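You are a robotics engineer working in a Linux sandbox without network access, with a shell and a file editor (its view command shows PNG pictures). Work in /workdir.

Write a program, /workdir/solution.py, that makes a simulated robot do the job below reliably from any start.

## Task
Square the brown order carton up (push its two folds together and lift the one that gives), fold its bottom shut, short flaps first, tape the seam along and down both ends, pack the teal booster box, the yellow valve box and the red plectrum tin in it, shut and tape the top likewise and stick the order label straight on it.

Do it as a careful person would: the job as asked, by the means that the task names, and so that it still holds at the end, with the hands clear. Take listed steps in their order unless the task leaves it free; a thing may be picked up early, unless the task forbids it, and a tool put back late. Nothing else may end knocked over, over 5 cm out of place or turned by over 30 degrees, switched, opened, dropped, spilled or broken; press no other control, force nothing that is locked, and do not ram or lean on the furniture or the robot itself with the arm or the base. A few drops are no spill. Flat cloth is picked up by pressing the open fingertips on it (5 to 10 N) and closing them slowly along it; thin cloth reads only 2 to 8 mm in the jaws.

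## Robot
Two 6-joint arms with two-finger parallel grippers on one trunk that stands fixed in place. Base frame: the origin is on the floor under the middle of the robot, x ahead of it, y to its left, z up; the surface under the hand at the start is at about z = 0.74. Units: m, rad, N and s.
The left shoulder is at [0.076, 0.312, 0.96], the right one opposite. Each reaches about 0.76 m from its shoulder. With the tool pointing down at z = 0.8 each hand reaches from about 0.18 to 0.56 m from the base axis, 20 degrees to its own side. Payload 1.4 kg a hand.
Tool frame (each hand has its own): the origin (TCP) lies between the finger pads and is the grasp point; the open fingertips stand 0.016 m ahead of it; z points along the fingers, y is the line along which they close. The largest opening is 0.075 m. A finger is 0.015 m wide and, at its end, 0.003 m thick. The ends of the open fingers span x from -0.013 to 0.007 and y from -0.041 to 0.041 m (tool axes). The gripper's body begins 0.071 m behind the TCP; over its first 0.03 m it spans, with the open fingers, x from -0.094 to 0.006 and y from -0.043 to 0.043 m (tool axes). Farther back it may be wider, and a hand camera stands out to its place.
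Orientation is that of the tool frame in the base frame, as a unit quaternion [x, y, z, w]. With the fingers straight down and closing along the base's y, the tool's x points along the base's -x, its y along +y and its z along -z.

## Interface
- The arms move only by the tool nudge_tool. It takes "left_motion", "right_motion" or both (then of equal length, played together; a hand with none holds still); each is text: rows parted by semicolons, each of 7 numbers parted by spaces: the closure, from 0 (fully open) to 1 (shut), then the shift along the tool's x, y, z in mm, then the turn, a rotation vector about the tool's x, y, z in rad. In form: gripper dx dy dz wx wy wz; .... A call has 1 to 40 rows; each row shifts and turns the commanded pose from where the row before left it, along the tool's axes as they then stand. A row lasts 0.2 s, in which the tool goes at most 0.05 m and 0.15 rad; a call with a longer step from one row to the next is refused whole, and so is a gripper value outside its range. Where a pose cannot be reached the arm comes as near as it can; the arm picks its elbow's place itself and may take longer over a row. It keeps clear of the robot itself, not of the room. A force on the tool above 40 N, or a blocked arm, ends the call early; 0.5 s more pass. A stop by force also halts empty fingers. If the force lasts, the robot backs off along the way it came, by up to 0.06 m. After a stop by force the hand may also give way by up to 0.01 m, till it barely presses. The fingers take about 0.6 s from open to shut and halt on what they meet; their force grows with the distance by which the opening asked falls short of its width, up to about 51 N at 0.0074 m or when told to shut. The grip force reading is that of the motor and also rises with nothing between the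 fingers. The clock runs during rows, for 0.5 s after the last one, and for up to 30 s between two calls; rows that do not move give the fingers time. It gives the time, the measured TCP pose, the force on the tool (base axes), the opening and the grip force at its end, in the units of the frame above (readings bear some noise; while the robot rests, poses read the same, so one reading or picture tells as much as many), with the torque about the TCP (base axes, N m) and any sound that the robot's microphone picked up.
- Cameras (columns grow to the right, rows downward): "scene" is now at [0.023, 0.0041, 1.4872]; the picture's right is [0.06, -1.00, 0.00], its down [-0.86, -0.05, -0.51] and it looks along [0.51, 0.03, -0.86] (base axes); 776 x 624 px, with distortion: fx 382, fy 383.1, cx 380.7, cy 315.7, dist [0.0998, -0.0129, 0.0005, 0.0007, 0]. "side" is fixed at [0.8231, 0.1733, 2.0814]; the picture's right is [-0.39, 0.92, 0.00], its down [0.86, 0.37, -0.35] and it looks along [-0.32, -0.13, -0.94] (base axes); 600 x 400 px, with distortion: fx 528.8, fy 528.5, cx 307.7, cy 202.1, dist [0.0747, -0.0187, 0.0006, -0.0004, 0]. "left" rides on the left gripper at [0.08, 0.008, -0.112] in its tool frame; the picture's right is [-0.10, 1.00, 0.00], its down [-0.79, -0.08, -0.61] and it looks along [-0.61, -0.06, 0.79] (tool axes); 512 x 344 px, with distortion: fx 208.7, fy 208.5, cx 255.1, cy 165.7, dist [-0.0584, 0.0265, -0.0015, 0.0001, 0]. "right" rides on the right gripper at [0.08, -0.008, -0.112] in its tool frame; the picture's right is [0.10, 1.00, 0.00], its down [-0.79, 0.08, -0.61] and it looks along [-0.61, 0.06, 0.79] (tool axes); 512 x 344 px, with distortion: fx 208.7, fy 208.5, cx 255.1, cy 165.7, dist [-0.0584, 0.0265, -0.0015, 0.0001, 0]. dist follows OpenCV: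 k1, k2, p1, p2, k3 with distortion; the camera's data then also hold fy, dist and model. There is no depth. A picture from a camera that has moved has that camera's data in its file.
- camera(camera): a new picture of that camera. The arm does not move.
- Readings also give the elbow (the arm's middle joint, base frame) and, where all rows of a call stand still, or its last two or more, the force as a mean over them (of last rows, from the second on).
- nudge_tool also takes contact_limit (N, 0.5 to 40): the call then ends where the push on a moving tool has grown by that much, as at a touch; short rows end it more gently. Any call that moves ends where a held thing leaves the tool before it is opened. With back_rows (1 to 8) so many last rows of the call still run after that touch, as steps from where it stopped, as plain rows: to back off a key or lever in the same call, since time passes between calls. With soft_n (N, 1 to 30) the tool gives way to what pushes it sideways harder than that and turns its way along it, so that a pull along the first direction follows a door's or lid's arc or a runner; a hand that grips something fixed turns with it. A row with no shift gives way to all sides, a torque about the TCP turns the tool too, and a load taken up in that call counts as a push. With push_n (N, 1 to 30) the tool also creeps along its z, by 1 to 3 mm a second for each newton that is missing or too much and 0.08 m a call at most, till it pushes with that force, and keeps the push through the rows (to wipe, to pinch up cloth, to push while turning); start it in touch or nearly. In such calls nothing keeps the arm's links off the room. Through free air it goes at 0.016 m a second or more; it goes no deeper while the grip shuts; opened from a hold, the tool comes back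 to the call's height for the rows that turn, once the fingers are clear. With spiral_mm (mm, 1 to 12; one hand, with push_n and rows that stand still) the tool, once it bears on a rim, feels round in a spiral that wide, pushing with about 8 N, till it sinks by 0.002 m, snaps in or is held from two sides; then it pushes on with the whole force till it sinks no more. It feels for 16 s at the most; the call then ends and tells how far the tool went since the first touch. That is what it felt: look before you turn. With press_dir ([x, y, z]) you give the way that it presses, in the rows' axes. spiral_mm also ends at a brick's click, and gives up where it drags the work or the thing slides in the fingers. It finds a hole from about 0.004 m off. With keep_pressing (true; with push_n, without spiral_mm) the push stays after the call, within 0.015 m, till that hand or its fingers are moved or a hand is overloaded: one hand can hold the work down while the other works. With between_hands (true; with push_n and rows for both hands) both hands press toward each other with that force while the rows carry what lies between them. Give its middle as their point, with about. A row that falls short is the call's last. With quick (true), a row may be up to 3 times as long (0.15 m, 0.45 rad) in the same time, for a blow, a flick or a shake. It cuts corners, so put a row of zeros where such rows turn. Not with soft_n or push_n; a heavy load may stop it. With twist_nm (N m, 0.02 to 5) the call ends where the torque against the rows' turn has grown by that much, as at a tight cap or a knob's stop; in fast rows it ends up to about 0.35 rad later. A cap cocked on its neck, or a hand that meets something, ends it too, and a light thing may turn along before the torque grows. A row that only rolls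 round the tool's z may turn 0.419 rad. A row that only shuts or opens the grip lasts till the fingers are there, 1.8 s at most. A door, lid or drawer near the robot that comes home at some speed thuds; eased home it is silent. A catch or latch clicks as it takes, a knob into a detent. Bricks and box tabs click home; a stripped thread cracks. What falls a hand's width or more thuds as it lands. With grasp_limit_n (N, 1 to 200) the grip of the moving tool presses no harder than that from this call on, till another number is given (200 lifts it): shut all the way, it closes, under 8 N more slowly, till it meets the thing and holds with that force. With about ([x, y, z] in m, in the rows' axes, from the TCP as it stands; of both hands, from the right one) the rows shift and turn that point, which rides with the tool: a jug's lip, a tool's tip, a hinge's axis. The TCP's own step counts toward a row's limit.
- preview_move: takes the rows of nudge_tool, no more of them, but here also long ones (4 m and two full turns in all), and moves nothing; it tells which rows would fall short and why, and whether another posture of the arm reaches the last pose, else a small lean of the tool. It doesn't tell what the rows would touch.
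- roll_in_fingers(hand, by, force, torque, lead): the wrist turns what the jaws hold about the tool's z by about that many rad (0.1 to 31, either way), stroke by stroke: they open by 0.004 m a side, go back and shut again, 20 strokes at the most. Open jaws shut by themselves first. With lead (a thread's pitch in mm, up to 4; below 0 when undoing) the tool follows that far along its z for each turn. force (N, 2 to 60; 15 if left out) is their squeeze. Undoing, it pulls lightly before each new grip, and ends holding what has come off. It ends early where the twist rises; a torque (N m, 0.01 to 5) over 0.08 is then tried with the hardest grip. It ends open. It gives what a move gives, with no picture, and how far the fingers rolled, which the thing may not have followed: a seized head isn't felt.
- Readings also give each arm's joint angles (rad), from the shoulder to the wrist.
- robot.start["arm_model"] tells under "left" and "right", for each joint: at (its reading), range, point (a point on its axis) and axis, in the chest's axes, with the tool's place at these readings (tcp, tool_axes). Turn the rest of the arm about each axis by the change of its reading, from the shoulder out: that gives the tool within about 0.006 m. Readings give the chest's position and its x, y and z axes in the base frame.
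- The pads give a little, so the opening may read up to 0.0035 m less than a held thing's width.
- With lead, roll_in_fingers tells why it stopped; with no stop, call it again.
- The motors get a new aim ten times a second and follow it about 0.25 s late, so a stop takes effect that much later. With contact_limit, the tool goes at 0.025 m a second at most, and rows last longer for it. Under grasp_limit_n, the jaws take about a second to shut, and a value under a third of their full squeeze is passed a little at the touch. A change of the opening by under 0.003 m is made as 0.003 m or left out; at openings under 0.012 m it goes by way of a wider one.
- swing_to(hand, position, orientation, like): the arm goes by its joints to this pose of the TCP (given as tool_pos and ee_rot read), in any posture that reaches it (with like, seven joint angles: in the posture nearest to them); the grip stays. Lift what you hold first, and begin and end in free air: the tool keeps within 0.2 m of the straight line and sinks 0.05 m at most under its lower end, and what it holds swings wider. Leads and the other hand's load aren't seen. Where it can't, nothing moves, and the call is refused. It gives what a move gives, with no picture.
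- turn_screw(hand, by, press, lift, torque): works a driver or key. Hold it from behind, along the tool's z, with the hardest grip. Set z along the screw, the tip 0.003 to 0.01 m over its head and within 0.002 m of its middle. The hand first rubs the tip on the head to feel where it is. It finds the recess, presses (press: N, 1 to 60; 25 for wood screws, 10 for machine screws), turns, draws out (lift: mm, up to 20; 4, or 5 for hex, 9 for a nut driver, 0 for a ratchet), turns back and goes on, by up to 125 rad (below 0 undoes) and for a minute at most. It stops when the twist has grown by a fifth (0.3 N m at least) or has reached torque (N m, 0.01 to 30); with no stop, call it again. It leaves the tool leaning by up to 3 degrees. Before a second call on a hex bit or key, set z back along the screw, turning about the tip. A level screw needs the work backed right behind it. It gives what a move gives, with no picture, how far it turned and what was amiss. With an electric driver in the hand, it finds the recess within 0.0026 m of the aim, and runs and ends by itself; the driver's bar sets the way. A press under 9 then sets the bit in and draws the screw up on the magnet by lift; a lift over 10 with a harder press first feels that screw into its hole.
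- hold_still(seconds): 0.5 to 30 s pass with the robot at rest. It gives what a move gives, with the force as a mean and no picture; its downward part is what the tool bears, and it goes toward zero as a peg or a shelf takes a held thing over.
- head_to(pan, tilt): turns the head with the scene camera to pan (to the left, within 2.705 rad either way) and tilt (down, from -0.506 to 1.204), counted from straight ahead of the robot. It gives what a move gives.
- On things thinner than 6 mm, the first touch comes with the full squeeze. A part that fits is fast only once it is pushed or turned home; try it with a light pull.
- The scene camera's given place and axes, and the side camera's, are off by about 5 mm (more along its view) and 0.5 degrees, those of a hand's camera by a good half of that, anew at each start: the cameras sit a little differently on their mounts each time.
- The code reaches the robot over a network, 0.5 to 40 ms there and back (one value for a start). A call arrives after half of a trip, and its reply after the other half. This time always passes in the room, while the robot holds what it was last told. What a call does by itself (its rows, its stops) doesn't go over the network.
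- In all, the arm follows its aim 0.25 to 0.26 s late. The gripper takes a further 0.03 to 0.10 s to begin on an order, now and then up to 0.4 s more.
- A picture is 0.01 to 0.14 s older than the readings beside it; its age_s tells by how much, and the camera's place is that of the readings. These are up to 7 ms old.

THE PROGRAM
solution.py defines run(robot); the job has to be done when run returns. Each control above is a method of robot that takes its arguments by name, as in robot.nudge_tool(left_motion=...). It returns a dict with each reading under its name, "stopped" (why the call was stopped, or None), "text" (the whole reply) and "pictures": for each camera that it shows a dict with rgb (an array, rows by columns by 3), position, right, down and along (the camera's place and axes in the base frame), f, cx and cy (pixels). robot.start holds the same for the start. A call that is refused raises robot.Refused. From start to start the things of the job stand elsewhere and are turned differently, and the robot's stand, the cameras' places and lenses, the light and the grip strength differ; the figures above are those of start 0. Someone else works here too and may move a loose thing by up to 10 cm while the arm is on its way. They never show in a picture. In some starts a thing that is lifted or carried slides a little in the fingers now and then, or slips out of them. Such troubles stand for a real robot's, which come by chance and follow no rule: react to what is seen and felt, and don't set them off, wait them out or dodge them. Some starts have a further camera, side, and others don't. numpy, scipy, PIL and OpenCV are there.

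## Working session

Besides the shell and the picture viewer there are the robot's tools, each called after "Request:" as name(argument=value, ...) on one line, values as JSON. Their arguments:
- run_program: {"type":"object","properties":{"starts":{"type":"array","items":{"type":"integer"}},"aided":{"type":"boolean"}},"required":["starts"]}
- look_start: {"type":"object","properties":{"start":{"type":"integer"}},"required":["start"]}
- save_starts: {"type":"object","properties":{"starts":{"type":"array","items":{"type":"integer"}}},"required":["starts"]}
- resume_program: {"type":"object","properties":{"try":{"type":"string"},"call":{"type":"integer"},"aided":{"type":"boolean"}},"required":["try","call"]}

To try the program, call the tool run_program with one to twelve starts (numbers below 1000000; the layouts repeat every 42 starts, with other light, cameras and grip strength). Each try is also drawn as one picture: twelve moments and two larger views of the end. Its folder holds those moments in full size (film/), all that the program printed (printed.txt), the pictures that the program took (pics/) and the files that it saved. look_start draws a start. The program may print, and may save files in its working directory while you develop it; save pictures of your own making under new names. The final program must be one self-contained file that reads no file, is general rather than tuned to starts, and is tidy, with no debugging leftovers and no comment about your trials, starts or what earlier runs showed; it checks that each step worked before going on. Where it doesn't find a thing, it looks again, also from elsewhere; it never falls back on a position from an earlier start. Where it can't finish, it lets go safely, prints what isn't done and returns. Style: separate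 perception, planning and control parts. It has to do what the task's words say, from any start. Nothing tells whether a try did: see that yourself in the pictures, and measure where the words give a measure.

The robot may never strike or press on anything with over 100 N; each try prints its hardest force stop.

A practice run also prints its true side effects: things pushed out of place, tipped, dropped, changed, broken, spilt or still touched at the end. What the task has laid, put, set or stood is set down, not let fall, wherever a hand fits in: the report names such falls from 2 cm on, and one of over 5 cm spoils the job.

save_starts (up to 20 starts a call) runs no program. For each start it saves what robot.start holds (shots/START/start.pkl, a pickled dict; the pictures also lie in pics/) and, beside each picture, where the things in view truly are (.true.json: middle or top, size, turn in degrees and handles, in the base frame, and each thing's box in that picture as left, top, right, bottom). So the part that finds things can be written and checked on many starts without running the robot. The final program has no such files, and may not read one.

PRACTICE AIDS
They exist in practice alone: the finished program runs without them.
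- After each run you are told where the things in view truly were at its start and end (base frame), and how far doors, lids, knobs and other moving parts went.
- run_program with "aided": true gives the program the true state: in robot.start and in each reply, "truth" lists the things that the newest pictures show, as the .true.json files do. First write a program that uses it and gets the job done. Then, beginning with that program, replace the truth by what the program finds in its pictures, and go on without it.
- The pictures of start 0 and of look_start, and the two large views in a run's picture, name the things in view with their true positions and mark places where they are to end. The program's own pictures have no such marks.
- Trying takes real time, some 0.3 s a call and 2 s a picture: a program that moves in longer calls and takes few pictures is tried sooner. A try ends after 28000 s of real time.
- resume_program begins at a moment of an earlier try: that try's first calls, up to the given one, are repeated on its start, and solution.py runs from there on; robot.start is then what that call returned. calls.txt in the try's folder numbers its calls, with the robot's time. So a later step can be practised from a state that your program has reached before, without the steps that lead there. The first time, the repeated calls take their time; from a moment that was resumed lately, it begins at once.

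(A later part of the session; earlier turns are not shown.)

```bash
cd /workdir; cat dev/moves.py
```

```text
# ======================================================================================
# Planning: how the hands are held
# ======================================================================================
def resting(hand):
    """Drawn back to the side, out of the head camera's view of the table."""
    out = heading(-40 * side(hand))
    return pose(shoulder(hand) + 0.22 * out + 0.06 * Z, pointing(out, 70))


def leaning(towards, lean):
    """The tool pointing down with its tip swung this way, along which the jaws close."""
    return axes(sin(lean) * towards - cos(lean) * Z, x=np.cross(towards, Z))


def direction(C, local):
    return C[:3, :3] @ np.asarray(local, float)


class Drag:
    """Slides the carton over the table under two fingertips."""

    def __init__(self, start, end, spots):
        self.start, self.end, self.spots = start, end, spots
        line = unit(direction(blend(start, end, 0.5), (spots['right'] - spots['left']) * (1, 1, 0)))
        self.R = {h: eased(h, [at(start, p), at(end, p) + 0.04 * Z, at(start, p) + 0.04 * Z], leaning(line, -20 * side(h)))
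                  for h, p in spots.items()}

    def goals(self, done, press=0.0, pull=0.0, up=0.0):
        before, now, after = (blend(self.start, self.end, done + d) for d in (-0.01, 0, 0.01))
        ways = {h: at(after, p) - at(before, p) for h, p in self.spots.items()}
        longest = max(map(np.linalg.norm, ways.values()))
        return {h: touch(at(now, p) + up * Z, self.R[h], pull * ways[h] / longest - press * Z) for h, p in self.spots.items()}


class Squaring:
    """Raises the flat carton to a tube: the left tip stands against the left fold, the right hand takes the other.
    The carton only gives if the line of the push runs through both creases, so each fold is met by a fingertip's edge."""
    WAYS = ((0.0, 20), (-0.0015, 24), (0.0015, 26))                 # m over the right crease, N
    START = ((2, 8), (8, 13))                                       # degrees, N
    RAISE = ((50, 12), (65, 10), (80, 8))
    FLAT = 18                                                       # degrees, up to which it counts as flat
    STOP = NAIL - 0.003 * Y

    def __init__(self, C, way):
        self.C, self.along = C, C[:3, 0]
        self.higher, force = way
        self.give = ((8, force), (16, force - 3), (25, 15), (35, 13))
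        self.left = eased('left', [self.left_fold() + up * Z for up in (0, 0.025)], leaning(self.along, 27))

    @staticmethod
    def opening(angle):
        return float(np.interp(angle, (35, 80), (JAWS, 0.05)))

    def pad(self, angle):
        return NAIL - self.opening(angle) / 2 * Y - np.interp(angle, (16, 50), (0, 0.004)) * Z

    def right(self, angle):
        lean = np.interp(angle, (2, 12, 35, 65), (20, 15, 16, 30))
        return eased('right', [self.corner(a) + 0.03 * Z for a in (0, angle)], leaning(self.along, -lean))

    def left_fold(self):
        return at(self.C, (-LENGTH / 2, 0, 0))

    def corner(self, angle):
        return at(self.C, (LENGTH / 2 + WIDTH * cos(angle), 0, BOARD + WIDTH * sin(angle)))

    def stop(self, push=0.0, press=0.0, back=0.0, up=0.0):
        return touch(self.left_fold() - back * self.along + up * Z, self.left, push * self.along - press * Z, self.STOP)

    def beside(self, angle, back, up, press=0.0):
        return touch(self.corner(angle) + back * self.along + up * Z, self.right(angle), -press * Z, self.pad(angle))

    def push(self, angle, force, rise):
        line = unit(self.corner(angle) - self.left_fold() - BOARD * Z)
        return {'left': self.stop(force * line @ self.along, 4),
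                'right': touch(self.corner(angle) + rise * Z, self.right(angle), -force * line, self.pad(angle))}

    def straddle(self, angle, press=0.0, torque=0.4):
        """The right hand astride the upper right corner, one tip on the top and one on the wall."""
        up, over = cos(angle) * self.along + sin(angle) * Z, cos(angle) * Z - sin(angle) * self.along
        pitch, outer = max(55, angle / 2), NAIL - self.opening(angle) / 2 * Y
        below = self.opening(angle) * cos(pitch) / sin(angle)
        place = self.corner(angle) - below * up - BOARD * over
        R = eased('right', place, leaning(self.along, pitch - 90), outer, margin=0.15)
        return Goal(pose(place - R @ outer, R), torque / (WIDTH - below / 2) * over - press * Z)


def standing_up(tube, end, done, lift):
    """The right hand's pose while it tips the tube onto its far end, holding the upper flap at the near end."""
    floor = blend(tube, end, done)
    R = floor[:3, :3] @ turn(X, -90 * done)
    middle = floor[:3, 3] + (np.abs(R[2]) @ (END, HEIGHT / 2 + FLAP, FLANK) + lift) * Z
    bent = turn(X, 15 * done - 25)
    grip = pose((0, -HEIGHT / 2, FLANK - BOARD / 2) - 0.052 * bent[:, 1], bent @ axes(cos(58) * Y - sin(58) * X, y=-Z))
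    return pose(middle, R) @ grip


ENDS = {'left': -X, 'right': X}
FLANKS = {'left': Y, 'right': -Y}


def on_flap(C, level, out, angle, along, off=0.0):
    """A place on the outer face of the flap on this side, folded in by this angle, and that face's normal."""
    hinge = at(C, out * (END - BOARD / 2, FLANK - BOARD / 2, 0) + level * Z)
    out = direction(C, out)
    normal = sin(angle) * Z + cos(angle) * out
    return hinge + along * (cos(angle) * Z - sin(angle) * out) + (BOARD / 2 + off) * normal, normal


def press_short_flaps(C, level, angle, force=0.0, off=0.0):
    pitch, along = np.interp(angle, (0, 25, 100, 140), (50, 55, 62, 72)), np.interp(angle, (75, 125), (0.055, 0.045))
    goals = {}
    for hand, out in ENDS.items():
        place, normal = on_flap(C, level, out, angle, along, off)
        goals[hand] = touch(place, eased(hand, place, pointing(-direction(C, out), pitch), margin=0.15), -force * normal)
    return goals


class LongFlap:
    """One hand folds the long flap on its side, the other stands against the opposite side, just above its hinge if
    the flap there is still upright. Each pushes along the line from its wrist to its tip, in which the arm is stiffest.
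    The packed boxes keep the near short flap from being creased deeply, so it springs up and would jam the first long
    flap. Then the other hand stands astride the opposite long flap, and its inner finger holds the short one down."""
    PUSHES = ((8, 5.5), (18, 6.5), (30, 7), (42, 7.5), (55, 8), (70, 8.5), (82, 9), (90, 11))     # degrees, N

    def __init__(self, C, level, hand, other_angle):
        self.C, self.level, self.hand, self.other = C, level, hand, other_hand(hand)
        self.stop = 0.015 if other_angle < 25 else -0.017
        self.astride = level == UPRIGHT and other_angle < 25
        self.openings = {hand: 0, self.other: 0.04 * self.astride}
        self.inward = {h: -direction(C, out) for h, out in FLANKS.items()}
        self.play = dict.fromkeys(HANDS, 0.0)

    def _straddle(self, force, off, up=0.0):
        inward, along = self.inward[self.other], self.C[:3, 0]
        place = at(self.C, (FLANK + min(off, 0.016) - self.play[self.other]) * FLANKS[self.other] + (-0.052, 0, self.level - 0.006 + up))
        R = axes(sin(13) * along + sin(4) * inward - Z, x=-along)
        return touch(place, eased(self.other, place, R, axis=R[:, 1]), force * inward - 1.5 * Z * (not up), NAIL - side(self.other) * 0.02 * Y)

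    def _press(self, hand, angle, along, force, off):
        if self.astride and hand == self.other:
            return self._straddle(force, off)
        place = on_flap(self.C, self.level, FLANKS[hand], angle, along, off)[0] + self.play[hand] * self.inward[hand]
        place -= 0.025 * self.astride * self.C[:3, 0]
        normal, facing = (on_flap(self.C, self.level, FLANKS[hand], a, 0)[1] for a in (0.92 * angle, np.clip(angle - 10, 15, 65)))
        R = axes(sin(13) * self.C[:3, 0] - cos(13) * facing, x=-self.C[:3, 0])
        return touch(place, eased(hand, place, R, margin=0.15, axis=R[:, 1]), -force * normal)

    def clear(self):
        goals = {h: self._press(h, 0, 0.08, 0, 0.055) for h in HANDS}
        return {**goals, self.other: self._straddle(0, 0.016, 0.115)} if self.astride else goals

    def walls(self, force=0.0, off=0.0):
        return {h: self._press(h, 0, -0.02, force, off) for h in HANDS}

    def goals(self, angle, force=0.0, off=0.0, shift=0.0):
        flap = self._press(self.hand, angle, np.interp(angle, (0, 30, 90), (0.054, 0.058, 0.052)), force, off)
        return {self.hand: flap.shifted(shift * self.inward[self.hand]),
                self.other: self._press(self.other, 0, self.stop, force * cos(0.92 * angle), off)}


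def flap_pinch(C, level):
    """The left hand's grip on the long flap nearest to the right hand."""
    return pose(on_flap(C, level, -Y, 0, 0.052, -BOARD / 2)[0], pointing(C[:3, 0], 45 if level == BOTTOM_UP else 60))


class Lane:
    """The tape's way over the carton: s runs along the seam towards the robot, z up from the carton's top."""
    WALL, TOP = END + ROLLER_RADIUS, ROLLER_RADIUS                   # of the roller's middle
    FLEX = 0.0011                                                    # m / N that the roller yields unread

    def __init__(self, C, level):
        self.travel, self.across = -C[:3, 0], -C[:3, 1]
        self.top, self.tail, self.grip = at(C, (level + BOARD / 2) * Z), TAILS[level], TAPING
        self.ahead = self.higher = self.drift = 0.0                  # of the reading, from the roller itself

    def place(self, s, z, aside=0.0):
        return self.top + s * self.travel + aside * self.across + z * Z

    def gun(self, s, z, lean, forward=0.0, up=0.0, aside=0.0):
        """The roller at this place, the gun standing on it and leaning towards the robot."""
        R = axes(self.across, x=-sin(lean) * self.travel - cos(lean) * Z)
        place = self.place(s + self.ahead, z + self.higher, aside - self.drift)
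        return Goal(pose(place - R @ ROLLER, R) @ self.grip, forward * self.travel + up * Z, at(inv(self.grip), ROLLER))

    def roller(self, tool):
        """Its s, its z, and how far it is to the side."""
        place = at(tool @ inv(self.grip), ROLLER) - self.top
        return place @ self.travel - self.ahead, place[2] - self.higher, place @ self.across

    def over_both_flaps(self, z, press=0.0, aside=0.0):
        return touch(self.place(0.05, z, aside), pointing(-self.travel, 60), -press * Z)

    def beside_the_tape(self, z, press=0.0):
        R = eased('left', self.place(0, 0, -0.062), pointing(turn(Z, 40) @ self.across, 48), axis=Z)
        return touch(self.place(0, z, -0.062), R, -press * Z)


class Flip:
    """Turns the carton end over end: it is lifted between two fingertips near its lower far end, and swings round."""
    RISE = ((-0.025, 0.082), (-0.005, 0.13), (0.01, 0.16), (0.005, 0.19))      # towards the robot, up
    SINK = ((0.005, 0.172), (0.02, 0.155), (0.04, 0.13), (0.06, 0.105))

    def __init__(self, C):
        self.C, self.R = C, {}
        self.inward = {h: -direction(C, out) for h, out in FLANKS.items()}
        self.play = dict.fromkeys(HANDS, 0.0)
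        for hand, inward in self.inward.items():
            places = [self.place(hand, s, z, off) for s, z in self.RISE + self.SINK for off in (0, 0.02)]
            options = [axes(cos(pitch) * turn(Z, -side(hand) * swivel) @ inward - sin(pitch) * Z, x=-C[:3, 0] - 0.4 * Z)
                       for swivel in range(-15, 31, 3) for pitch in range(9, 25, 3)]
            self.R[hand] = min(options, key=lambda R: np.degrees(np.arccos(R[:, 2] @ inward)) + 150 * max(0, 0.2 - reach(hand, places, R)))

    def place(self, hand, s, z, off):
        return at(self.C, (FLANK + off - self.play[hand]) * FLANKS[hand] + (-s, 0, z))

    def clasp(self, s, z, force=0.0, off=0.0):
        return {h: touch(self.place(h, s, z, off), self.R[h], force * (0.1 * Z + self.inward[h])) for h in HANDS}

    def walls(self, force=0.0, off=0.0):
        return self.clasp(*self.RISE[0], force, off)

    def clear(self, s):
        places = {h: self.place(h, s, 0.2, 0.05) for h in HANDS}
        return {h: touch(p, eased(h, p, self.R[h], margin=0.15, axis=Z)) for h, p in places.items()}


def tilted(along, tilt, lean):
    """The tool pointing down with its x along this line, its tip swung that way by tilt and to the left by lean."""
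    return turn(along, lean) @ pointing(along, 90 - tilt)


class Packing:
    """The left hand takes an item across its width and sets it on the carton's floor. The hand is nearly as long as
    the carton, so an item that goes to an end is held off its middle."""
    PLACES = {'teal booster box': (0.015, 0.0, 1, 0),               # the grip along the item and along the carton, row, tilt
              'yellow valve box': (0.037, -0.005, -1, 0),
              'red plectrum tin': (-0.022, 0.038, -1, 25)}

    def __init__(self, name, item, C, manner=None):
        self.C, self.size = C, ITEMS[name]
        off_middle, self.s, self.row, tilt = self.PLACES[name]
        self.tilt = next((deg for deg in range(tilt, 45) if solve('left', self._tool(self.s, 1, 0.05, deg))[1] > 0.06), 45)
        height = self.size[2] / 2 + 0.016 - min(0.022, self.size[2] - 0.005)

        def pick(way, tilt, lean):
            along = way * item[:3, 0]
            return pose(item[:3, 3] + off_middle * along + height * Z, tilted(along, self.tilt + tilt, lean))

        def cost(option):
            margin = min(solve('left', shifted(pick(*option), up * Z))[1] for up in (0, 0.06))
            return abs(option[1]) + 1.5 * abs(option[2]) + 500 * max(0, 0.1 - margin)

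        way, tilt, _ = self.manner = manner or min(itertools.product((1, -1), range(-30, 31, 3), range(-21, 22, 3)), key=cost)
        self.pick = pick(*self.manner)
        self.held = inv(pick(way, tilt, 0)) @ pose(item[:3, 3], axes(Z, x=way * item[:3, 0]))

    def _tool(self, s, aside, z, tilt):
        lateral = aside * self.row * (WIDTH / 2 - self.size[1] / 2 - 0.016)
        return pose(at(self.C, (s, lateral, z)), tilted(self.C[:3, 0], tilt, 12 * aside * self.row))

    def _holding(self, s, aside, z):
        """With the item's lowest corner at this height."""
        for tilt in range(self.tilt, 60):
            T = self._tool(s, aside, z, tilt)
            T = shifted(T, (T[2, 3] - at(T @ self.held, corners(-self.size / 2, self.size / 2))[:, 2].min()) * Z)
            if solve('left', T)[1] > 0.05:
                break
        return T

    def way_in(self):
        entry = np.clip(self.s, 0.005, 0.033)
        return [self._holding(*stage) for stage in ((entry, 0, UPRIGHT + FLAP + 0.025), (entry, 0, 0.14), (entry, 0.3, 0.09),
                                                    (self.s, 1, 0.06), (self.s, 1, FLOOR))]

    def raised(self, height):
        """Above the tray."""
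        place = self.pick[:3, 3] * (1, 1, 0) + height * Z
        return pose(place, eased('left', place, self.pick[:3, :3], ZERO))


def looking_into(C):
    place = at(C, (0.02, 0, UPRIGHT + FLAP + 0.06))
    return pose(place, eased('left', place, tilted(C[:3, 0], -10, 0), ZERO))


HAND_BALLS = np.array([[x, y, -0.085, 0.026] for x in (-0.07, -0.02) for y in (-0.022, 0.022)]       # middle, radius
                      + [[-0.028, 0, -0.04, 0.026], [-0.008, 0, -0.005, 0.012], [-0.044, 0, -0.125, 0.033],
                         [-0.044, 0, -0.166, 0.04], [0.08, 0, -0.112, 0.02], [0.035, 0, -0.125, 0.012]])


def gap_to_shut_carton(tool, C):
    local = at(inv(C) @ tool, HAND_BALLS[:, :3])
    beyond = np.maximum(np.abs(local - (0, 0, UPRIGHT / 2)) - (END, FLANK, UPRIGHT / 2 + BOARD), 0)
    return (np.linalg.norm(beyond, axis=1) - HAND_BALLS[:, 3]).min()


class Labelling:
    """The right hand pinches the end of the label that stands out from its feeder, peels it upward and lays it on the
    carton far end first. The left hand presses it on."""
    BITE, FREE = 0.01, 0.102                                         # of the label in the jaws, and ahead of them
    PEEL = ((0.002, 0.015, 30), (0.008, 0.035, 40), (0.018, 0.06, 45), (0.03, 0.09, 45), (0.03, 0.13, 35))
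    MIDDLE = np.array([0.0, -0.028, UPRIGHT + BOARD / 2])

    def __init__(self, label, C, roll, swivel):
        self.label, self.C, self.roll, self.swivel = label, C, roll, swivel

    def _grip(self, frame, place, pitch):
        R = turn(Y, pitch - 27) @ turn(Z, self.swivel) @ axes(cos(27) * X - sin(27) * Z, x=self.roll * Y)
        return touch(at(frame, place), frame[:3, :3] @ R).T

    def pinch(self, ahead=0.0, up=0.0, pitch=27):
        return self._grip(self.label, (self.BITE - LABEL[0] / 2 + ahead, 0, up), pitch)

    def way_to_pinch(self):
        T = self.pinch()
        return [shifted(T, up * Z - back * T[:3, 2]) for back, up in ((0.05, 0.07), (0.04, 0), (0, 0))]

    def lay(self, slope, up=0.0, back=0.0):
        far_end = self.MIDDLE + LABEL[0] / 2 * X
        return self._grip(self.C, far_end + self.FREE * (sin(slope) * Z - cos(slope) * X) + (-back, 0, up), 30)

    def press(self, along, force=0.0, up=0.0, across=0.0):
        R = eased('left', at(self.C, self.MIDDLE + [[-0.05, 0, 0], [0.05, 0, 0.05]]), pointing(direction(self.C, heading(-70)), 38), axis=Z)
        return touch(at(self.C, self.MIDDLE + (along, across, up)), R, -force * Z)

    def cost(self):
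        way = self.way_to_pinch()
        margin = min(solve('right', T)[1] for T in way + [self.pinch(*self.PEEL[3]), self.lay(42, 0.02), self.lay(4, back=0.04)])
        gap = min(gap_to_shut_carton(T, self.C) for T in way)
        return 3 * lack(margin, wanted=0.15) + 3 * lack(gap) + (self.swivel / 15) ** 2


def plan_labelling(room, label, C):
    """How to take the label, and where the carton has to stand to be out of that hand's way and within its reach."""
    def cost(spot):
        distance, angle = apart(C, spot)
        gaps = [room.gap(blend(C, spot, f), (-END, -FLANK), (END, FLANK)) for f in (0.5, 1)]
        front = at(spot, corners((-END, -FLANK, 0), (END, FLANK, 0)))[:, 0].min()
        return lack(*gaps, front + 0.04 - room.edge, wanted=0.02) + 0.3 * (distance > 0) + (distance / 0.12) ** 2 + (angle / 60) ** 2

    spots = [flat_pose(x, y, deg) for x in np.arange(0.34, 0.5, 0.02) for y in np.arange(-0.12, 0.13, 0.02) for deg in range(-40, 31, 10)]
    best, least = None, np.inf
    for price, spot in sorted(((cost(spot), spot) for spot in [C] + spots), key=lambda pair: pair[0]):
        if price >= least:
            break
        for roll, swivel in itertools.product((1, -1), (0, -12, 12, -24, 24)):
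            plan = Labelling(label, spot, roll, swivel)
            total = price + plan.cost() if price + (swivel / 15) ** 2 < least else np.inf
            if total < least:
                best, least = plan, total
    return best


def plan_packing_spot(room, C):
    """Near where the carton stands, but so that the left hand can reach straight down into it."""
    def cost(spot):
        margin = solve('left', pose(at(spot, (0, -0.04, 0.05)), tilted(spot[:3, 0], 3, -12)))[1]
        front = at(spot, corners((-END, -FLANK, 0), (END, FLANK, 0)))[:, 0].min()
        return (lack(room.gap(spot, (-END, -FLANK), (END, FLANK)), front + 0.04 - room.edge) + 2 * lack(margin, wanted=0.12)
                + (apart(C, spot)[0] / 0.12) ** 2 + (apart(C, spot)[1] / 40) ** 2)

    best = min((flat_pose(x, y, deg) for x in np.arange(0.35, 0.49, 0.01) for y in np.arange(-0.08, 0.1, 0.01)
                for deg in range(-50, -9, 10)), key=cost)
    return C if cost(C) < cost(best) + 0.5 else best
```

```bash
cd /workdir; cat dev/core.py
```

```text
import collections
import contextlib
import functools
import itertools
import re

import cv2
import numpy as np
from scipy.spatial.distance import cdist
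from scipy.spatial.transform import Rotation


class Failed(Exception):
    """A step did not work."""


def check(condition, trouble):
    if not condition:
        raise Failed(trouble)


# ======================================================================================
# Geometry
# ======================================================================================
X, Y, Z = np.eye(3)
ZERO = np.zeros(3)
HANDS = ('left', 'right')
TABLE = 0.74


def sin(deg):
    return np.sin(np.radians(deg))


def cos(deg):
    return np.cos(np.radians(deg))


def unit(v):
    return np.asarray(v, float) / np.linalg.norm(v)


def heading(deg):
    return np.array([cos(deg), sin(deg), 0.0])


def bearing(v):
    return float(np.degrees(np.arctan2(v[1], v[0])))


def wrap(deg, period=360):
    return (deg + period / 2) % period - period / 2


def turn(axis, deg):
    return Rotation.from_rotvec(unit(axis) * np.radians(deg)).as_matrix()


def rotvec(R):
    return Rotation.from_matrix(R).as_rotvec()


def axes(z, x=None, y=None):
    """The rotation with this z axis whose x (or y) axis lies nearest to the given one."""
    z = unit(z)
    x = np.cross(y, z) if x is None else np.asarray(x, float)
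    x = unit(x - z * (x @ z))
    return np.column_stack([x, np.cross(z, x), z])


def pose(p, R=np.eye(3)):
    T = np.eye(4)
    T[:3, :3], T[:3, 3] = R, p
    return T


def flat_pose(x, y, deg, z=TABLE):
    return pose([x, y, z], turn(Z, deg))


def yaw_of(T):
    return bearing(T[:3, 0])


def inv(T):
    return pose(-T[:3, :3].T @ T[:3, 3], T[:3, :3].T)


def at(T, p):
    return np.asarray(p, float) @ T[:3, :3].T + T[:3, 3]


def shifted(T, d):
    return pose(T[:3, 3] + d, T[:3, :3])


def blend(A, B, f):
    spin = Rotation.from_rotvec(f * rotvec(A[:3, :3].T @ B[:3, :3])).as_matrix()
    return pose(A[:3, 3] + f * (B[:3, 3] - A[:3, 3]), A[:3, :3] @ spin)


def apart(A, B):
    """Distance and angle (degrees) between two poses."""
    return np.linalg.norm(A[:3, 3] - B[:3, 3]), np.degrees(np.linalg.norm(rotvec(A[:3, :3].T @ B[:3, :3])))


def near(A, B, distance, angle):
    return bool(np.all(np.array(apart(A, B)) < (distance, angle)))


def corners(low, high):
    return np.array([[x, y, z] for x in (low[0], high[0]) for y in (low[1], high[1]) for z in (low[2], high[2])])


def steps_between(A, B, step, spin):
    distance, angle = apart(A, B)
    return max(1, int(np.ceil(max(distance / step, np.radians(angle) / spin))))


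# ======================================================================================
# The robot's arms
# ======================================================================================
LOW = np.array([-2.583, -1.536, 0.40, -1.536, 0.035, -2.059])
HIGH = np.array([3.019, 2.059, 3.054, 1.536, 3.107, 2.059])
UPPER_ARM, FOREARM, ELBOW_CRANK = 0.264, 0.25224, 0.24018
STIFFNESS = np.array([80.0, 80.0, 80.0, 10.0, 10.0, 10.0])         # N m / rad
JOINT_LAG = np.array([0.0055, 0.015, 0.0145, 0.015, 0.0145, 0.012])  # rad lost to friction
JOINT_SAG = np.array([0.0, 0.002, 0.003, 0.0, 0.0, 0.0])
JOINT_DOUBT = np.array([0.6, 1.2, 1.2, 0.15, 0.15, 0.12])           # N m of friction
JAWS = 0.075
PINCHED = 0.001                                                    # the jaws read more than this on card
NO_LOAD = (0.0, ZERO)
NAIL = np.array([-0.003, 0.0, 0.016])                              # middle of the fingertips, tool frame


def side(hand):
    return 1 if hand == 'right' else -1


def other_hand(hand):
    return HANDS[hand == 'left']


def shoulder(hand):
    return np.array([0.06, -0.3 * side(hand), 0.9601])


def solve(hand, T):
    """Joint angles for a tool pose, and by how much they stay within the limits."""
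    s, x, z = side(hand), T[:3, 0], T[:3, 2]
    rel = T[:3, 3] - 0.1663 * z - 0.044 * x - shoulder(hand)
    azimuth = np.arctan2(rel[1], rel[0])
    out, across = heading(np.degrees(azimuth)), heading(np.degrees(azimuth) + 90)
    yaw, pitch = np.arcsin(np.clip(z @ across, -1, 1)), np.arctan2(-z[2], z @ out)
    x0 = np.cross(across, out * np.cos(pitch) - Z * np.sin(pitch))
    roll = np.arctan2(x @ np.cross(z, x0), x @ x0)
    r, up = np.hypot(rel[0], rel[1]) - 0.02 - 0.074 * np.cos(pitch), rel[2] + 0.074 * np.sin(pitch)
    a, b, span = UPPER_ARM, FOREARM, np.hypot(r, up)
    d = np.clip(span, 0.02, a + b - 1e-6)
    q2 = np.arctan2(r, up) - np.arccos(np.clip((a * a + d * d - b * b) / (2 * a * d), -1, 1))
    q3 = np.pi - np.arccos(np.clip((a * a + b * b - d * d) / (2 * a * b), -1, 1)) + ELBOW_CRANK
    q = np.array([s * azimuth, q2, q3, pitch - q2 - q3 + np.pi / 2, np.pi / 2 - s * yaw, s * roll])
    return q, min((q - LOW).min(), (HIGH - q).min(), (a + b - span - 0.005) * 8)


def chain(hand, q):
    """The tool pose, a point on each joint's axis, and those axes."""
    s = side(hand)
    out, across = heading(np.degrees(s * q[0])), heading(np.degrees(s * q[0]) + 90)

    def pitched(angle):
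        return out * np.cos(angle) - Z * np.sin(angle)

    base = shoulder(hand)
    second = base + 0.02 * out
    elbow = second + UPPER_ARM * pitched(q[1] - np.pi / 2)
    fourth = elbow + FOREARM * pitched(q[1] + q[2] - np.pi / 2 - ELBOW_CRANK)
    d = pitched(q[1] + q[2] + q[3] - np.pi / 2)
    wrist, yaw = fourth + 0.074 * d, -s * (q[4] - np.pi / 2)
    z, x0 = d * np.cos(yaw) + across * np.sin(yaw), np.cross(across, d)
    x = x0 * np.cos(s * q[5]) + np.cross(z, x0) * np.sin(s * q[5])
    tool = pose(wrist + 0.1663 * z + 0.044 * x, np.column_stack([x, np.cross(z, x), z]))
    return tool, np.array([base, second, elbow, fourth, wrist, wrist]), np.array([s * Z, across, across, across, s * x0, s * z])


def forward(hand, q):
    return chain(hand, q)[0]


def jacobian(hand, q, point=ZERO):
    """Of a point given in the tool frame."""
    tool, points, joint_axes = chain(hand, q)
    return np.vstack([np.cross(joint_axes, at(tool, point) - points).T, joint_axes.T])


def nearest_posture(hand, T):
    """The joint angles for a pose. Beyond their limits the tool tilts, so that the fingertips still get to their place."""
    q, margin = solve(hand, T)
    low, high = LOW + 0.04, HIGH - 0.04
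    for _ in range(3 * (margin < 0.04)):
        q = np.clip(q, low, high)
        J = jacobian(hand, q, NAIL)[:3] * ((q > low) & (q < high))
        q = q + J.T @ np.linalg.solve(J @ J.T + 1e-4 * np.eye(3), at(T, NAIL) - at(forward(hand, q), NAIL))
    return np.clip(q, low, high)


def pointing(towards, pitch):
    """The tool pointing this way over the table and so many degrees downward, with its camera underneath."""
    return axes(cos(pitch) * towards - sin(pitch) * Z, x=-sin(pitch) * towards - cos(pitch) * Z)


def reach(hand, places, R, point=NAIL):
    """The least margin to the joint limits with a point of the tool at these places."""
    return min(solve(hand, pose(p - R @ point, R))[1] for p in np.atleast_2d(places))


def eased(hand, places, R, point=NAIL, margin=0.08, axis=None):
    """The orientation, turned as little as the arm needs to reach all these places: forward or back, or about an axis."""
    if axis is None:
        axis = np.cross(np.mean(np.atleast_2d(places), axis=0) - shoulder(hand), Z)
    options = [turn(axis, deg) @ R for deg in sorted(range(-46, 47, 2), key=abs)]
    for option in options:
        if reach(hand, places, option, point) >= margin:
            return option
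    return max(options, key=lambda option: reach(hand, places, option, point))


class Goal:
    """A tool pose, with the force that the tool is to put on its work at a point of the tool."""

    def __init__(self, T, force=ZERO, point=NAIL, torque=ZERO):
        self.T = T
        self.wrench = np.concatenate([force, np.cross(T[:3, :3] @ point, force) + torque])

    @classmethod
    def of(cls, goal):
        return goal if isinstance(goal, cls) else cls(goal)

    def towards(self, other, f):
        wrench = self.wrench + f * (other.wrench - self.wrench)
        return Goal(blend(self.T, other.T, f), wrench[:3], ZERO, wrench[3:])

    def shifted(self, d):
        return Goal(shifted(self.T, d), self.wrench[:3], ZERO, self.wrench[3:])


def touch(place, R, force=ZERO, point=NAIL):
    """The goal that brings a point of the tool to a place."""
    return Goal(pose(place - R @ point, R), force, point)


class Arms:
    """Drives both arms. The joints are springs with friction, so the command leads each goal by the
    deflection that its force, the load in the hand and the friction will cause."""

    def __init__(self, robot):
        self.robot, self.state = robot, robot.start
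        self.aim, self.goal, self.slack, self.trim = {}, {}, {}, {}
        self.opening = {h: JAWS for h in HANDS}
        self.load = dict.fromkeys(HANDS, NO_LOAD)
        self.sounds = []
        for hand in HANDS:
            self._take_over(hand, self.pose(hand))

    def _take_over(self, hand, T):
        self.aim[hand], self.goal[hand] = T, Goal(T)
        self.slack[hand], self.trim[hand] = np.zeros(6), np.zeros(6)

    def pose(self, hand):
        return pose(self.state[hand + '_tool_pos'], Rotation.from_quat(self.state[hand + '_ee_rot']).as_matrix())

    def tip(self, hand, point=NAIL):
        return at(self.pose(hand), point)

    def width(self, hand):
        return self.state[hand + '_width']

    def _lead(self, hand, q, wrench):
        """The command that holds the joints at these angles."""
        weight, centre = self.load[hand]
        torque = jacobian(hand, q).T @ wrench + jacobian(hand, q, centre)[2] * weight
        q = q + torque / STIFFNESS + JOINT_LAG * self.slack[hand] - JOINT_SAG + self.trim[hand]
        return forward(hand, np.clip(q, LOW + 0.02, HIGH - 0.02))

    def _command(self, hand, goal):
        q, before = nearest_posture(hand, goal.T), nearest_posture(hand, self.goal[hand].T)
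        self.goal[hand] = goal
        self.slack[hand] = np.clip(self.slack[hand] + (q - before) / 0.004, -1, 1)
        return self._lead(hand, q, goal.wrench)

    def _rows(self, ways):
        def row(hand, D):
            return ' '.join('%.5f' % v for v in (1 - self.opening[hand] / JAWS, *D[:3, 3] * 1000, *rotvec(D[:3, :3])))

        return {h + '_motion': ';'.join(row(h, inv(A) @ B) for A, B in zip(way, way[1:41])) for h, way in ways.items()}

    def _halt_where_short(self, ways):
        """The robot would silently change a command that it cannot follow, so a hand stops just before such a row."""
        halted = set()
        for _ in ways:
            found = re.findall(r'(left|right) hand would fall short: row (\d+)', self.robot.preview_move(**self._rows(ways))['text'])
            short = [(int(row), hand) for hand, row in found if hand in ways and hand not in halted]
            if not short:
                break
            row, hand = min(short)
            ways[hand][row:] = [ways[hand][row - 1]] * len(ways[hand][row:])
            halted.add(hand)
        return bool(halted)

    def _play(self, paths, **options):
        """Sends goals, one a row. False if some were out of reach."""
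        ways, halted = {h: [self.aim[h]] for h in paths}, False
        for goals in zip(*paths.values()):
            aims = {h: self._command(h, g) for h, g in zip(paths, goals)}
            n = max(steps_between(way[-1], aims[h], 0.048, 0.145) for h, way in ways.items())
            for h, way in ways.items():
                way += [blend(way[-1], aims[h], (i + 1) / n) for i in range(n)]
        while any(len(way) > 1 for way in ways.values()):
            halted |= self._halt_where_short(ways)
            self.state = self.robot.nudge_tool(**self._rows(ways), **options)
            self.sounds += re.findall(r'rip|snap|thud', ''.join(re.findall(r'heard:.*', self.state['text'])))
            if self.state['stopped']:
                for h in HANDS:
                    self._take_over(h, self.pose(h))
                raise Failed(self.state['stopped'])
            ways = {h: way[min(40, len(way) - 1):] for h, way in ways.items()}
            self.aim.update({h: way[0] for h, way in ways.items()})
        return not halted

    def move(self, step=0.03, spin=0.12, rest=0, **ways):
        """Straight lines through each hand's goals; both hands reach their n-th goal together."""
        given = {h: ways.pop(h) for h in HANDS if h in ways}
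        given = {h: [Goal.of(g) for g in (w if isinstance(w, list) else [w])] for h, w in given.items()}
        paths = {h: [self.goal[h]] for h in given}
        for k in range(max(map(len, given.values()))):
            legs = {h: (paths[h][-1], w[min(k, len(w) - 1)]) for h, w in given.items()}
            n = max(max(steps_between(a.T, b.T, step, spin), int(np.ceil(np.linalg.norm((a.wrench - b.wrench)[:3]) / 3)))
                    for a, b in legs.values())
            for h, (a, b) in legs.items():
                paths[h] += [a.towards(b, (i + 1) / n) for i in range(n)]
        return self._play({h: p[1:] + p[-1:] * rest for h, p in paths.items()}, **ways)

    def both(self, stages, **options):
        return self.move(**{h: [stage[h] for stage in stages] for h in HANDS}, **options)

    def swing(self, step=0.045, **goals):
        """Through free air, joint by joint."""
        ends = {h: (nearest_posture(h, self.goal[h].T), nearest_posture(h, Goal.of(g).T)) for h, g in goals.items()}
        n = 1 + int(max(np.abs(b - a).max() for a, b in ends.values()) / 0.09)
        ways = {h: [forward(h, a + (b - a) * i / n) for i in range(1, n)] + [goals[h]] for h, (a, b) in ends.items()}
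        if self.move(step=step, spin=0.14, rest=1, **ways):
            return True
        for hand, goal in goals.items():
            if not near(self.pose(hand), Goal.of(goal).T, 0.025, 10):
                self._swing_by_robot(hand, Goal.of(goal).T)
        return all(near(self.pose(h), Goal.of(g).T, 0.025, 10) for h, g in goals.items())

    def _swing_by_robot(self, hand, T):
        """Lets the robot find the way where it would not follow the rows."""
        try:
            self.state = self.robot.swing_to(hand=hand, position=list(T[:3, 3]),
                                             orientation=list(Rotation.from_matrix(T[:3, :3]).as_quat()))
        except self.robot.Refused:
            return
        self._take_over(hand, self.pose(hand))
        if not self.state['stopped']:
            self.find_aim(hand)
            self.move(rest=1, **{hand: T})

    def find_aim(self, hand):
        """In free air the command can be told from where the joints stand."""
        self.aim[hand] = self._lead(hand, solve(hand, self.pose(hand))[0], np.zeros(6))

    def shift(self, step=0.03, **offsets):
        """Moves on from the last goals, without their forces."""
        return self.move(step=step, **{h: shifted(self.goal[h].T, d) for h, d in offsets.items()})

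    def jaws(self, rest=1, grasp_limit_n=None, **openings):
        self.opening.update(openings)
        options = {'grasp_limit_n': grasp_limit_n} if grasp_limit_n else {}
        return self._play({h: [self.goal[h]] * rest for h in openings}, **options)

    def wait(self, seconds):
        self.state = self.robot.hold_still(seconds=seconds)

    def insist(self, hand, gain=0.8, most=(0.06, 0.06, 0.06, 0.2, 0.2, 0.1)):
        """Adds what the joints still lack to the commands that follow."""
        lack = nearest_posture(hand, self.goal[hand].T) - solve(hand, self.pose(hand))[0]
        self.trim[hand] = np.clip(self.trim[hand] + gain * lack, -np.array(most), most)

    def strive(self, within=0.004, rounds=3, step=0.012, **goals):
        """Goes to the goals against something that yields, pushing harder for as long as a tip falls short."""
        self.move(step=step, rest=1, **goals)
        for _ in range(rounds):
            short = max(np.linalg.norm(self.miss(h)) for h in goals)
            for hand in goals:
                self.insist(hand)
            if short < within:
                return True
            self.move(rest=1, **goals)
        return False

    def relax(self):
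        self.trim = {h: np.zeros(6) for h in HANDS}

    def miss(self, hand, point=NAIL):
        """Where the point is, from where it should be."""
        return self.tip(hand, point) - at(self.goal[hand].T, point)

    def force(self, hand, point=NAIL):
        """What the hand puts on its work at that point, judged by how far the joints lag."""
        q = solve(hand, self.pose(hand))[0]
        weight, centre = self.load[hand]
        lag = solve(hand, self.aim[hand])[0] - q - 0.7 * JOINT_LAG * self.slack[hand] + JOINT_SAG
        torque = STIFFNESS * lag - jacobian(hand, q, centre)[2] * weight
        return np.linalg.lstsq(jacobian(hand, q, point)[:3].T / JOINT_DOUBT[:, None], torque / JOINT_DOUBT, rcond=None)[0]
```

```bash
cd /workdir; cat dev/things.py dev/eyes.py dev/plan.py
```

```text
# ======================================================================================
# The things of the job
# ======================================================================================
# The carton's frame lies on the table, x along the long walls. Its origin is under the middle of the
# carton, or of the lower long wall while the carton is still flat or lies as a tube.
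LENGTH, WIDTH, HEIGHT, FLAP, BOARD = 0.22, 0.15, 0.10, 0.075, 0.0035
END, FLANK = LENGTH / 2 + BOARD, WIDTH / 2 + BOARD         # from the middle to the outer faces
BOTTOM_UP, UPRIGHT = 0.1775, 0.105                         # height of the upper long flaps' hinges
FLOOR = 0.008                                              # height of the upright carton's floor

# The gun's frame is in the middle of its handle, x towards its head, z up while it lies on the table.
GUN_LEVEL, GUN_WEIGHT = TABLE + 0.029, 4.0
GUN_BALANCE = np.array([0.11, 0.01, 0.0])
ROLL, ROLL_RADIUS = np.array([0.1295, 0.026, 0.0]), 0.0535
ROLLER, ROLLER_RADIUS = np.array([0.2355, -0.0335, 0.0]), 0.012
TAILS = {BOTTOM_UP: 0.055, UPRIGHT: 0.04}                  # of tape down each end wall: the two tapes must not meet

# Items and label have their frames in their middles, x along their length (away from the robot, for the label).
ITEMS = {'red plectrum tin': np.array([0.085, 0.052, 0.022]),
         'teal booster box': np.array([0.105, 0.055, 0.042]),
         'yellow valve box': np.array([0.100, 0.040, 0.040])}
TRAY_LEVEL = TABLE + 0.004
LABEL, LABEL_LEVEL = np.array([0.114, 0.076, 0.0]), TABLE + 0.075
CLEAR = TABLE + BOTTOM_UP + FLAP + 0.02                    # nothing of the job stands this high


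class Eyes:
    """Takes pictures and finds the things in them."""
    TILT = 1.13

    def __init__(self, robot, arms):
        self.robot, self.arms = robot, arms
        self.mount, self.last = np.eye(4), None

    def _shot(self, camera):
        return self.robot.camera(camera=camera)['pictures'][camera]

    def _head(self, pan=0.0, tilt=TILT):
        self.robot.head_to(pan=pan, tilt=tilt)

    def look(self, camera='scene', cover=()):
        if camera in HANDS:
            return Picture(self._shot(camera), cover=hand_cover(self.arms.pose(camera), self.arms.width(camera)))
        arms = [part for hand in HANDS for part in arm_cover(hand, self.arms.pose(hand), self.arms.width(hand))]
        return Picture(self._shot(camera), self.mount if camera == 'scene' else np.eye(4), [*arms, *cover])

    def _views(self, cover):
        yield self.look(cover=cover)
        for pan in (0.35, -0.35):
            self._head(pan, 0.95)
            picture = self.look(cover=cover)
            self._head()
            yield picture
        with contextlib.suppress(self.robot.Refused, KeyError):
            yield self.look('side', cover)

    def _find(self, what, finder, cover=()):
        """Looks again, and from elsewhere, for as long as the finder fails."""
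        for picture in self._views(cover):
            with contextlib.suppress(Failed):
                return finder(picture)
        raise Failed('the %s is not to be seen' % what)

    def calibrate(self):
        self._head()
        self.mount = find_mount(Picture(self._shot('scene')))

    def room(self):
        picture = self.look()
        edge = find_table_edge(picture)
        return Room(edge, find_clutter(picture, edge))

    # ---------------------------------------------------------------- the carton
    def _carton(self, finder, yaw):
        def sure(picture):
            for spread in (32, 88):
                found = finder(picture, (yaw - spread, yaw + spread + 1, 8))
                if found.support > 0.58:
                    return found
            raise Failed('no carton fits')

        self.last = self._find('carton', sure)
        return self.last

    def tube(self):
        """The lying carton's pose, and the angle that it is opened to."""
        found = self._carton(find_tube, -90)
        return found.pose, found.angles

    def carton(self, level, yaw):
        """The standing carton's pose, and the angles of its upper flaps."""
        found = self._carton(lambda picture, yaws: find_carton(picture, level, yaws), yaw)
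        return found.pose, {'ends': dict(zip(HANDS, found.angles[:2])), 'flanks': dict(zip(HANDS, found.angles[2:]))}

    def carton_stands(self):
        picture, yaws = self.look(), (-138, -41, 8)
        return find_carton(picture, BOTTOM_UP, yaws, [OPEN]).evidence > find_tube(picture, yaws).evidence

    def carton_is_upright(self, yaw):
        """Open at the top it has the same outline as bottom up, but shows no tape."""
        picture = self.look()
        found = find_carton(picture, UPRIGHT, (yaw - 48, yaw + 49, 8), [OPEN])
        note(found.support)
        return found.support > 0.6 and taped_part(picture, found.pose, along_the_seam(BOTTOM_UP), 0.3) < 0.5

    def carton_has_moved(self):
        """Since it was last found, as far as the arms let it be seen."""
        picture, (T, shape, *_) = self.look(), self.last
        found = picture.search([(card_likeness(picture), shape.surface(0.035))], TABLE, *around(T, 0.11, 30))
        with contextlib.suppress(Failed):
            found = picture.adjust(shape, found, (0.01, 0.01, 0.0005, 0.1, 0.1, 4))
        note(*apart(found, T), *picture.judge(shape.placed(found)), *picture.judge(shape.placed(T)))
        return not near(found, T, 0.012, 5) and picture.judge(shape.placed(found))[0] > picture.judge(shape.placed(T))[0] + 10

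    def seam_is_taped(self, C, level):
        """The head sees the top and the near end."""
        picture = self.look()
        down_the_end = [(-END, level - down) for down in (0.012, 0.02, 0.028)]
        return taped_part(picture, C, along_the_seam(level), 0.2) > 0.9 and taped_part(picture, C, down_the_end, 0.09) > 0.5

    # ---------------------------------------------------------------- the tape gun
    def gun(self):
        return self._find('tape gun', lambda picture: find_gun(picture, (*ANYWHERE, (-180, 180, 10)), FROM_THE_HEAD))

    def gun_at_hand(self, expected):
        return find_gun(self.look('right'), around(expected), FROM_THE_HAND)

    def _gun_in_hand(self, shape, T, spread):
        picture = Picture(self._shot('scene'), self.mount)
        found = picture.adjust(shape, T, spread, picture.colour('red', 'orange'), (6, 4, 2.5, 1.5, 1, 0.7))
        note(picture.judge(shape.placed(found))[1])
        check(picture.judge(shape.placed(found))[1] > 0.45, 'the tape gun is not held as it should be')
        return found

    def held_gun(self, expected):
        return self._gun_in_hand(GUN, expected, (0.008, 0.008, 0.008, 3, 3, 3))

    def rolling_gun(self, expected, level):
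        """With its roller at this height. The hand hides most of the handle, so it is found by its roll."""
        roller = pose(at(expected, ROLLER))
        about_roller = inv(roller) @ expected
        roller[2, 3] = level
        return self._gun_in_hand(TAPE_ROLL.placed(about_roller), roller, (0.006, 0.006, 0.0003, 1, 1, 1)) @ about_roller

    # ---------------------------------------------------------------- the items
    def item(self, name, gun):
        """The gun is left out, for its red."""
        cover = [at(gun, corners((-0.07, -0.03, -0.03), (0.19, 0.09, 0.03)))]
        return self._find(name, lambda picture: find_item(picture, name, (*ANYWHERE, (-90, 90, 15)), FROM_THE_HEAD), cover)

    def item_at_hand(self, name, expected):
        return find_item(self.look('left'), name, around(expected), FROM_THE_HAND)

    def item_is_inside(self, name, C):
        picture, cell = self.look('left'), 0.005
        floor = at(C, level_grid(np.arange(-0.1, 0.1, cell), np.arange(-0.065, 0.066, cell), 0.035))
        area = (picture.sample(picture.colour(name.split()[0]) * picture.free, floor) > 0).sum() * cell ** 2
        note(area / ITEMS[name][:2].prod())
        return area > 0.15 * ITEMS[name][:2].prod()

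    # ---------------------------------------------------------------- the label
    def label(self):
        return self._find('order label', lambda picture: find_label(picture, (*ANYWHERE, (-70, 71, 10)), FROM_THE_HEAD))

    def label_at_hand(self, expected):
        return find_label(self.look('right'), around(expected, 0.024, 12), FROM_THE_HAND)

    def label_is_gone(self, label):
        picture = self.look('right')
        note(picture.share(picture.colour('white'), at(label, LABEL_SHAPE.surface(0.01))))
        return picture.share(picture.colour('white'), at(label, LABEL_SHAPE.surface(0.01))) < 0

    def label_on(self, C):
        """Its pose in the carton's frame."""
        level = TABLE + UPRIGHT + BOARD / 2
        return inv(C) @ self._find('label on the carton', lambda picture: find_coloured(
            picture, LABEL_SHAPE, LABEL_TOPS[:1], ('white',), level, around(C, 0.07, 45), FROM_THE_HEAD))


# ======================================================================================
# Planning: where the work is done
# ======================================================================================
GUN_OUTLINE = np.array([[x, y, 0] for x in np.arange(-0.06, 0.09, 0.02) for y in (-0.012, 0.012)]
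                       + [ROLL + ROLL_RADIUS * heading(deg) for deg in range(0, 360, 20)]
                       + [[x, -0.046, 0] for x in np.arange(0.12, 0.25, 0.02)] + [[0.23, 0.0, 0], [0.2, 0.01, 0]])
FEEDER_OUTLINE = np.array([[x, y, 0] for x in np.linspace(-0.057, 0.085, 8) for y in np.linspace(-0.06, 0.06, 7)])
SWEEP = np.hypot(END, FLANK)


class Room:
    """The free part of the table: how far ahead it begins, and points round what stands on it."""

    def __init__(self, edge, clutter):
        self.edge, self.clutter = edge, clutter

    def plus(self, points):
        return Room(self.edge, np.vstack([self.clutter, points[:, :2]]))

    def gap(self, frame, low=(0, 0), high=(0, 0)):
        """From a rectangle in this frame to the nearest thing; below zero where they overlap."""
        local = (self.clutter - frame[:2, 3]) @ frame[:2, :2]
        beyond = np.maximum(np.subtract(low, local), local - high)
        return (np.linalg.norm(np.maximum(beyond, 0), axis=1) + np.minimum(beyond.max(axis=1), 0)).min()

    def gap_to(self, points):
        return np.linalg.norm(self.clutter[:, None] - points[:, :2], axis=2).min()


def lack(*margins, wanted=0.025):
    """The cost of margins that are smaller than wanted."""
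    return sum(max(0.0, 1 - margin / wanted) ** 2 for margin in margins)


def plan_work_spot(room):
    """Where the standing carton can be turned round, and taped by the right hand from its far end to its near one.
    The seam points between the head's post and the left arm, where that hand has room at the end of its way."""
    def cost(C):
        x, y = C[:2, 3]
        margin = solve('right', Lane(C, BOTTOM_UP).gun(-0.15, 0.04, 3).T)[1]
        return (lack(room.gap(C) - SWEEP, room.gap(C, (END, -0.03), (END + 0.06, 0.03)), x - END - room.edge)
                + lack(margin, wanted=0.2) + ((x - 0.43) / 0.06) ** 2 + ((y + 0.02) / 0.15) ** 2)

    return min((flat_pose(x, y, max(-36, -32 + 125 * y))
                for x in np.arange(0.405, 0.486, 0.005) for y in np.arange(-0.12, 0.071, 0.005)), key=cost)


def plan_blank_spot(room, blank):
    """Where the flat carton has room for a hand at either fold, and both are within easy reach."""
    def cost(C):
        x, y = C[:2, 3]
        on_the_way = room.gap(blend(blank, C, 0.5), (-LENGTH / 2, -0.125), (LENGTH / 2 + WIDTH, 0.125))
        return (lack(room.gap(C, (-0.125, -0.125), (0.27, 0.125)), room.gap(C, (0.26, -0.05), (0.31, 0.05)),
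                     x - 0.07 - room.edge, wanted=0.02) + lack(on_the_way, wanted=0.01)
                + ((x - 0.43) / 0.06) ** 2 + ((y - 0.06) / 0.2) ** 2 + ((yaw_of(C) + 90) / 15) ** 2)

    options = [flat_pose(x, y, deg) for x in np.arange(0.37, 0.491, 0.01) for y in np.arange(-0.12, 0.141, 0.01)
               for deg in range(-110, -69, 5)]
    best = min(options, key=cost)
    return blank if cost(blank) < cost(best) + 0.5 else best


def plan_parking(room, home, spot):
    """Where the gun lies crosswise, so that the right hand can take it either way round, clear of the carton."""
    def cost(G):
        outline = at(G, GUN_OUTLINE)
        margin = min(solve('right', shifted(G @ grip, up * Z))[1] for grip in (CARRY, TAPING) for up in (0, 0.08))
        from_carton = np.linalg.norm(outline[:, :2] - spot[:2, 3], axis=1).min() - SWEEP - 0.03
        return (lack(room.gap_to(outline), from_carton, at(G, ROLL)[0] - ROLL_RADIUS - room.edge) + 2 * lack(margin, wanted=0.2)
                + (np.linalg.norm(at(G, ROLL) - at(home, ROLL)) / 0.1) ** 2)

    return min((pose(at(home, ROLL) + (dx, dy, 0) - turn(Z, deg) @ ROLL, turn(Z, deg)) for deg in range(40, 91, 5)
                for dx in np.arange(-0.12, 0.061, 0.02) for dy in np.arange(-0.06, 0.061, 0.02)), key=cost)


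def gun_grip(along, tilt, way):
    """The tool's pose in the gun's frame, holding its handle."""
    return pose([along, 0, 0], axes([sin(tilt), 0, -cos(tilt)], y=way * Y))


CARRY, TAPING = gun_grip(0.03, 10, 1), gun_grip(0.035, 15, -1)


def plan_shift(room, C, spot):
    """How far the tube is to be slid to the right, so that it can lean over to the left and is then near the work spot."""
    for shift in np.arange(0, 0.1, 0.01):
        moved = C @ pose(shift * X)
        if room.gap(moved, (-0.165, -0.125), (-0.11, 0.125)) > 0 and moved[1, 3] < spot[1, 3] + 0.09:
            break
    return shift


def plan_crosswise(room, spot):
    """Where the right hand can stand the carton up, with a short flap towards either hand."""
    def cost(C):
        tool = standing_up(C, shifted(C, 0.01 * X), 1, 0)
        margin = min(solve('right', shifted(tool, up * Z))[1] for up in (0, 0.055))
        front = at(C, corners((-END, -FLANK, 0), (END, FLANK, 0)))[:, 0].min()
        return (lack(room.gap(C, (-END, -FLANK), (END, FLANK)), front + 0.015 - room.edge, wanted=0.03) + 2 * lack(margin, wanted=0.2)
                + (np.linalg.norm(C[:2, 3] - spot[:2, 3] + (0.02, 0)) / 0.08) ** 2 + ((yaw_of(C) + 90) / 25) ** 2)

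    return min((flat_pose(x, y, deg) for x in np.arange(0.37, 0.471, 0.01) for y in np.arange(-0.1, 0.081, 0.01)
                for deg in (-105, -100, -95, -90)), key=cost)
```

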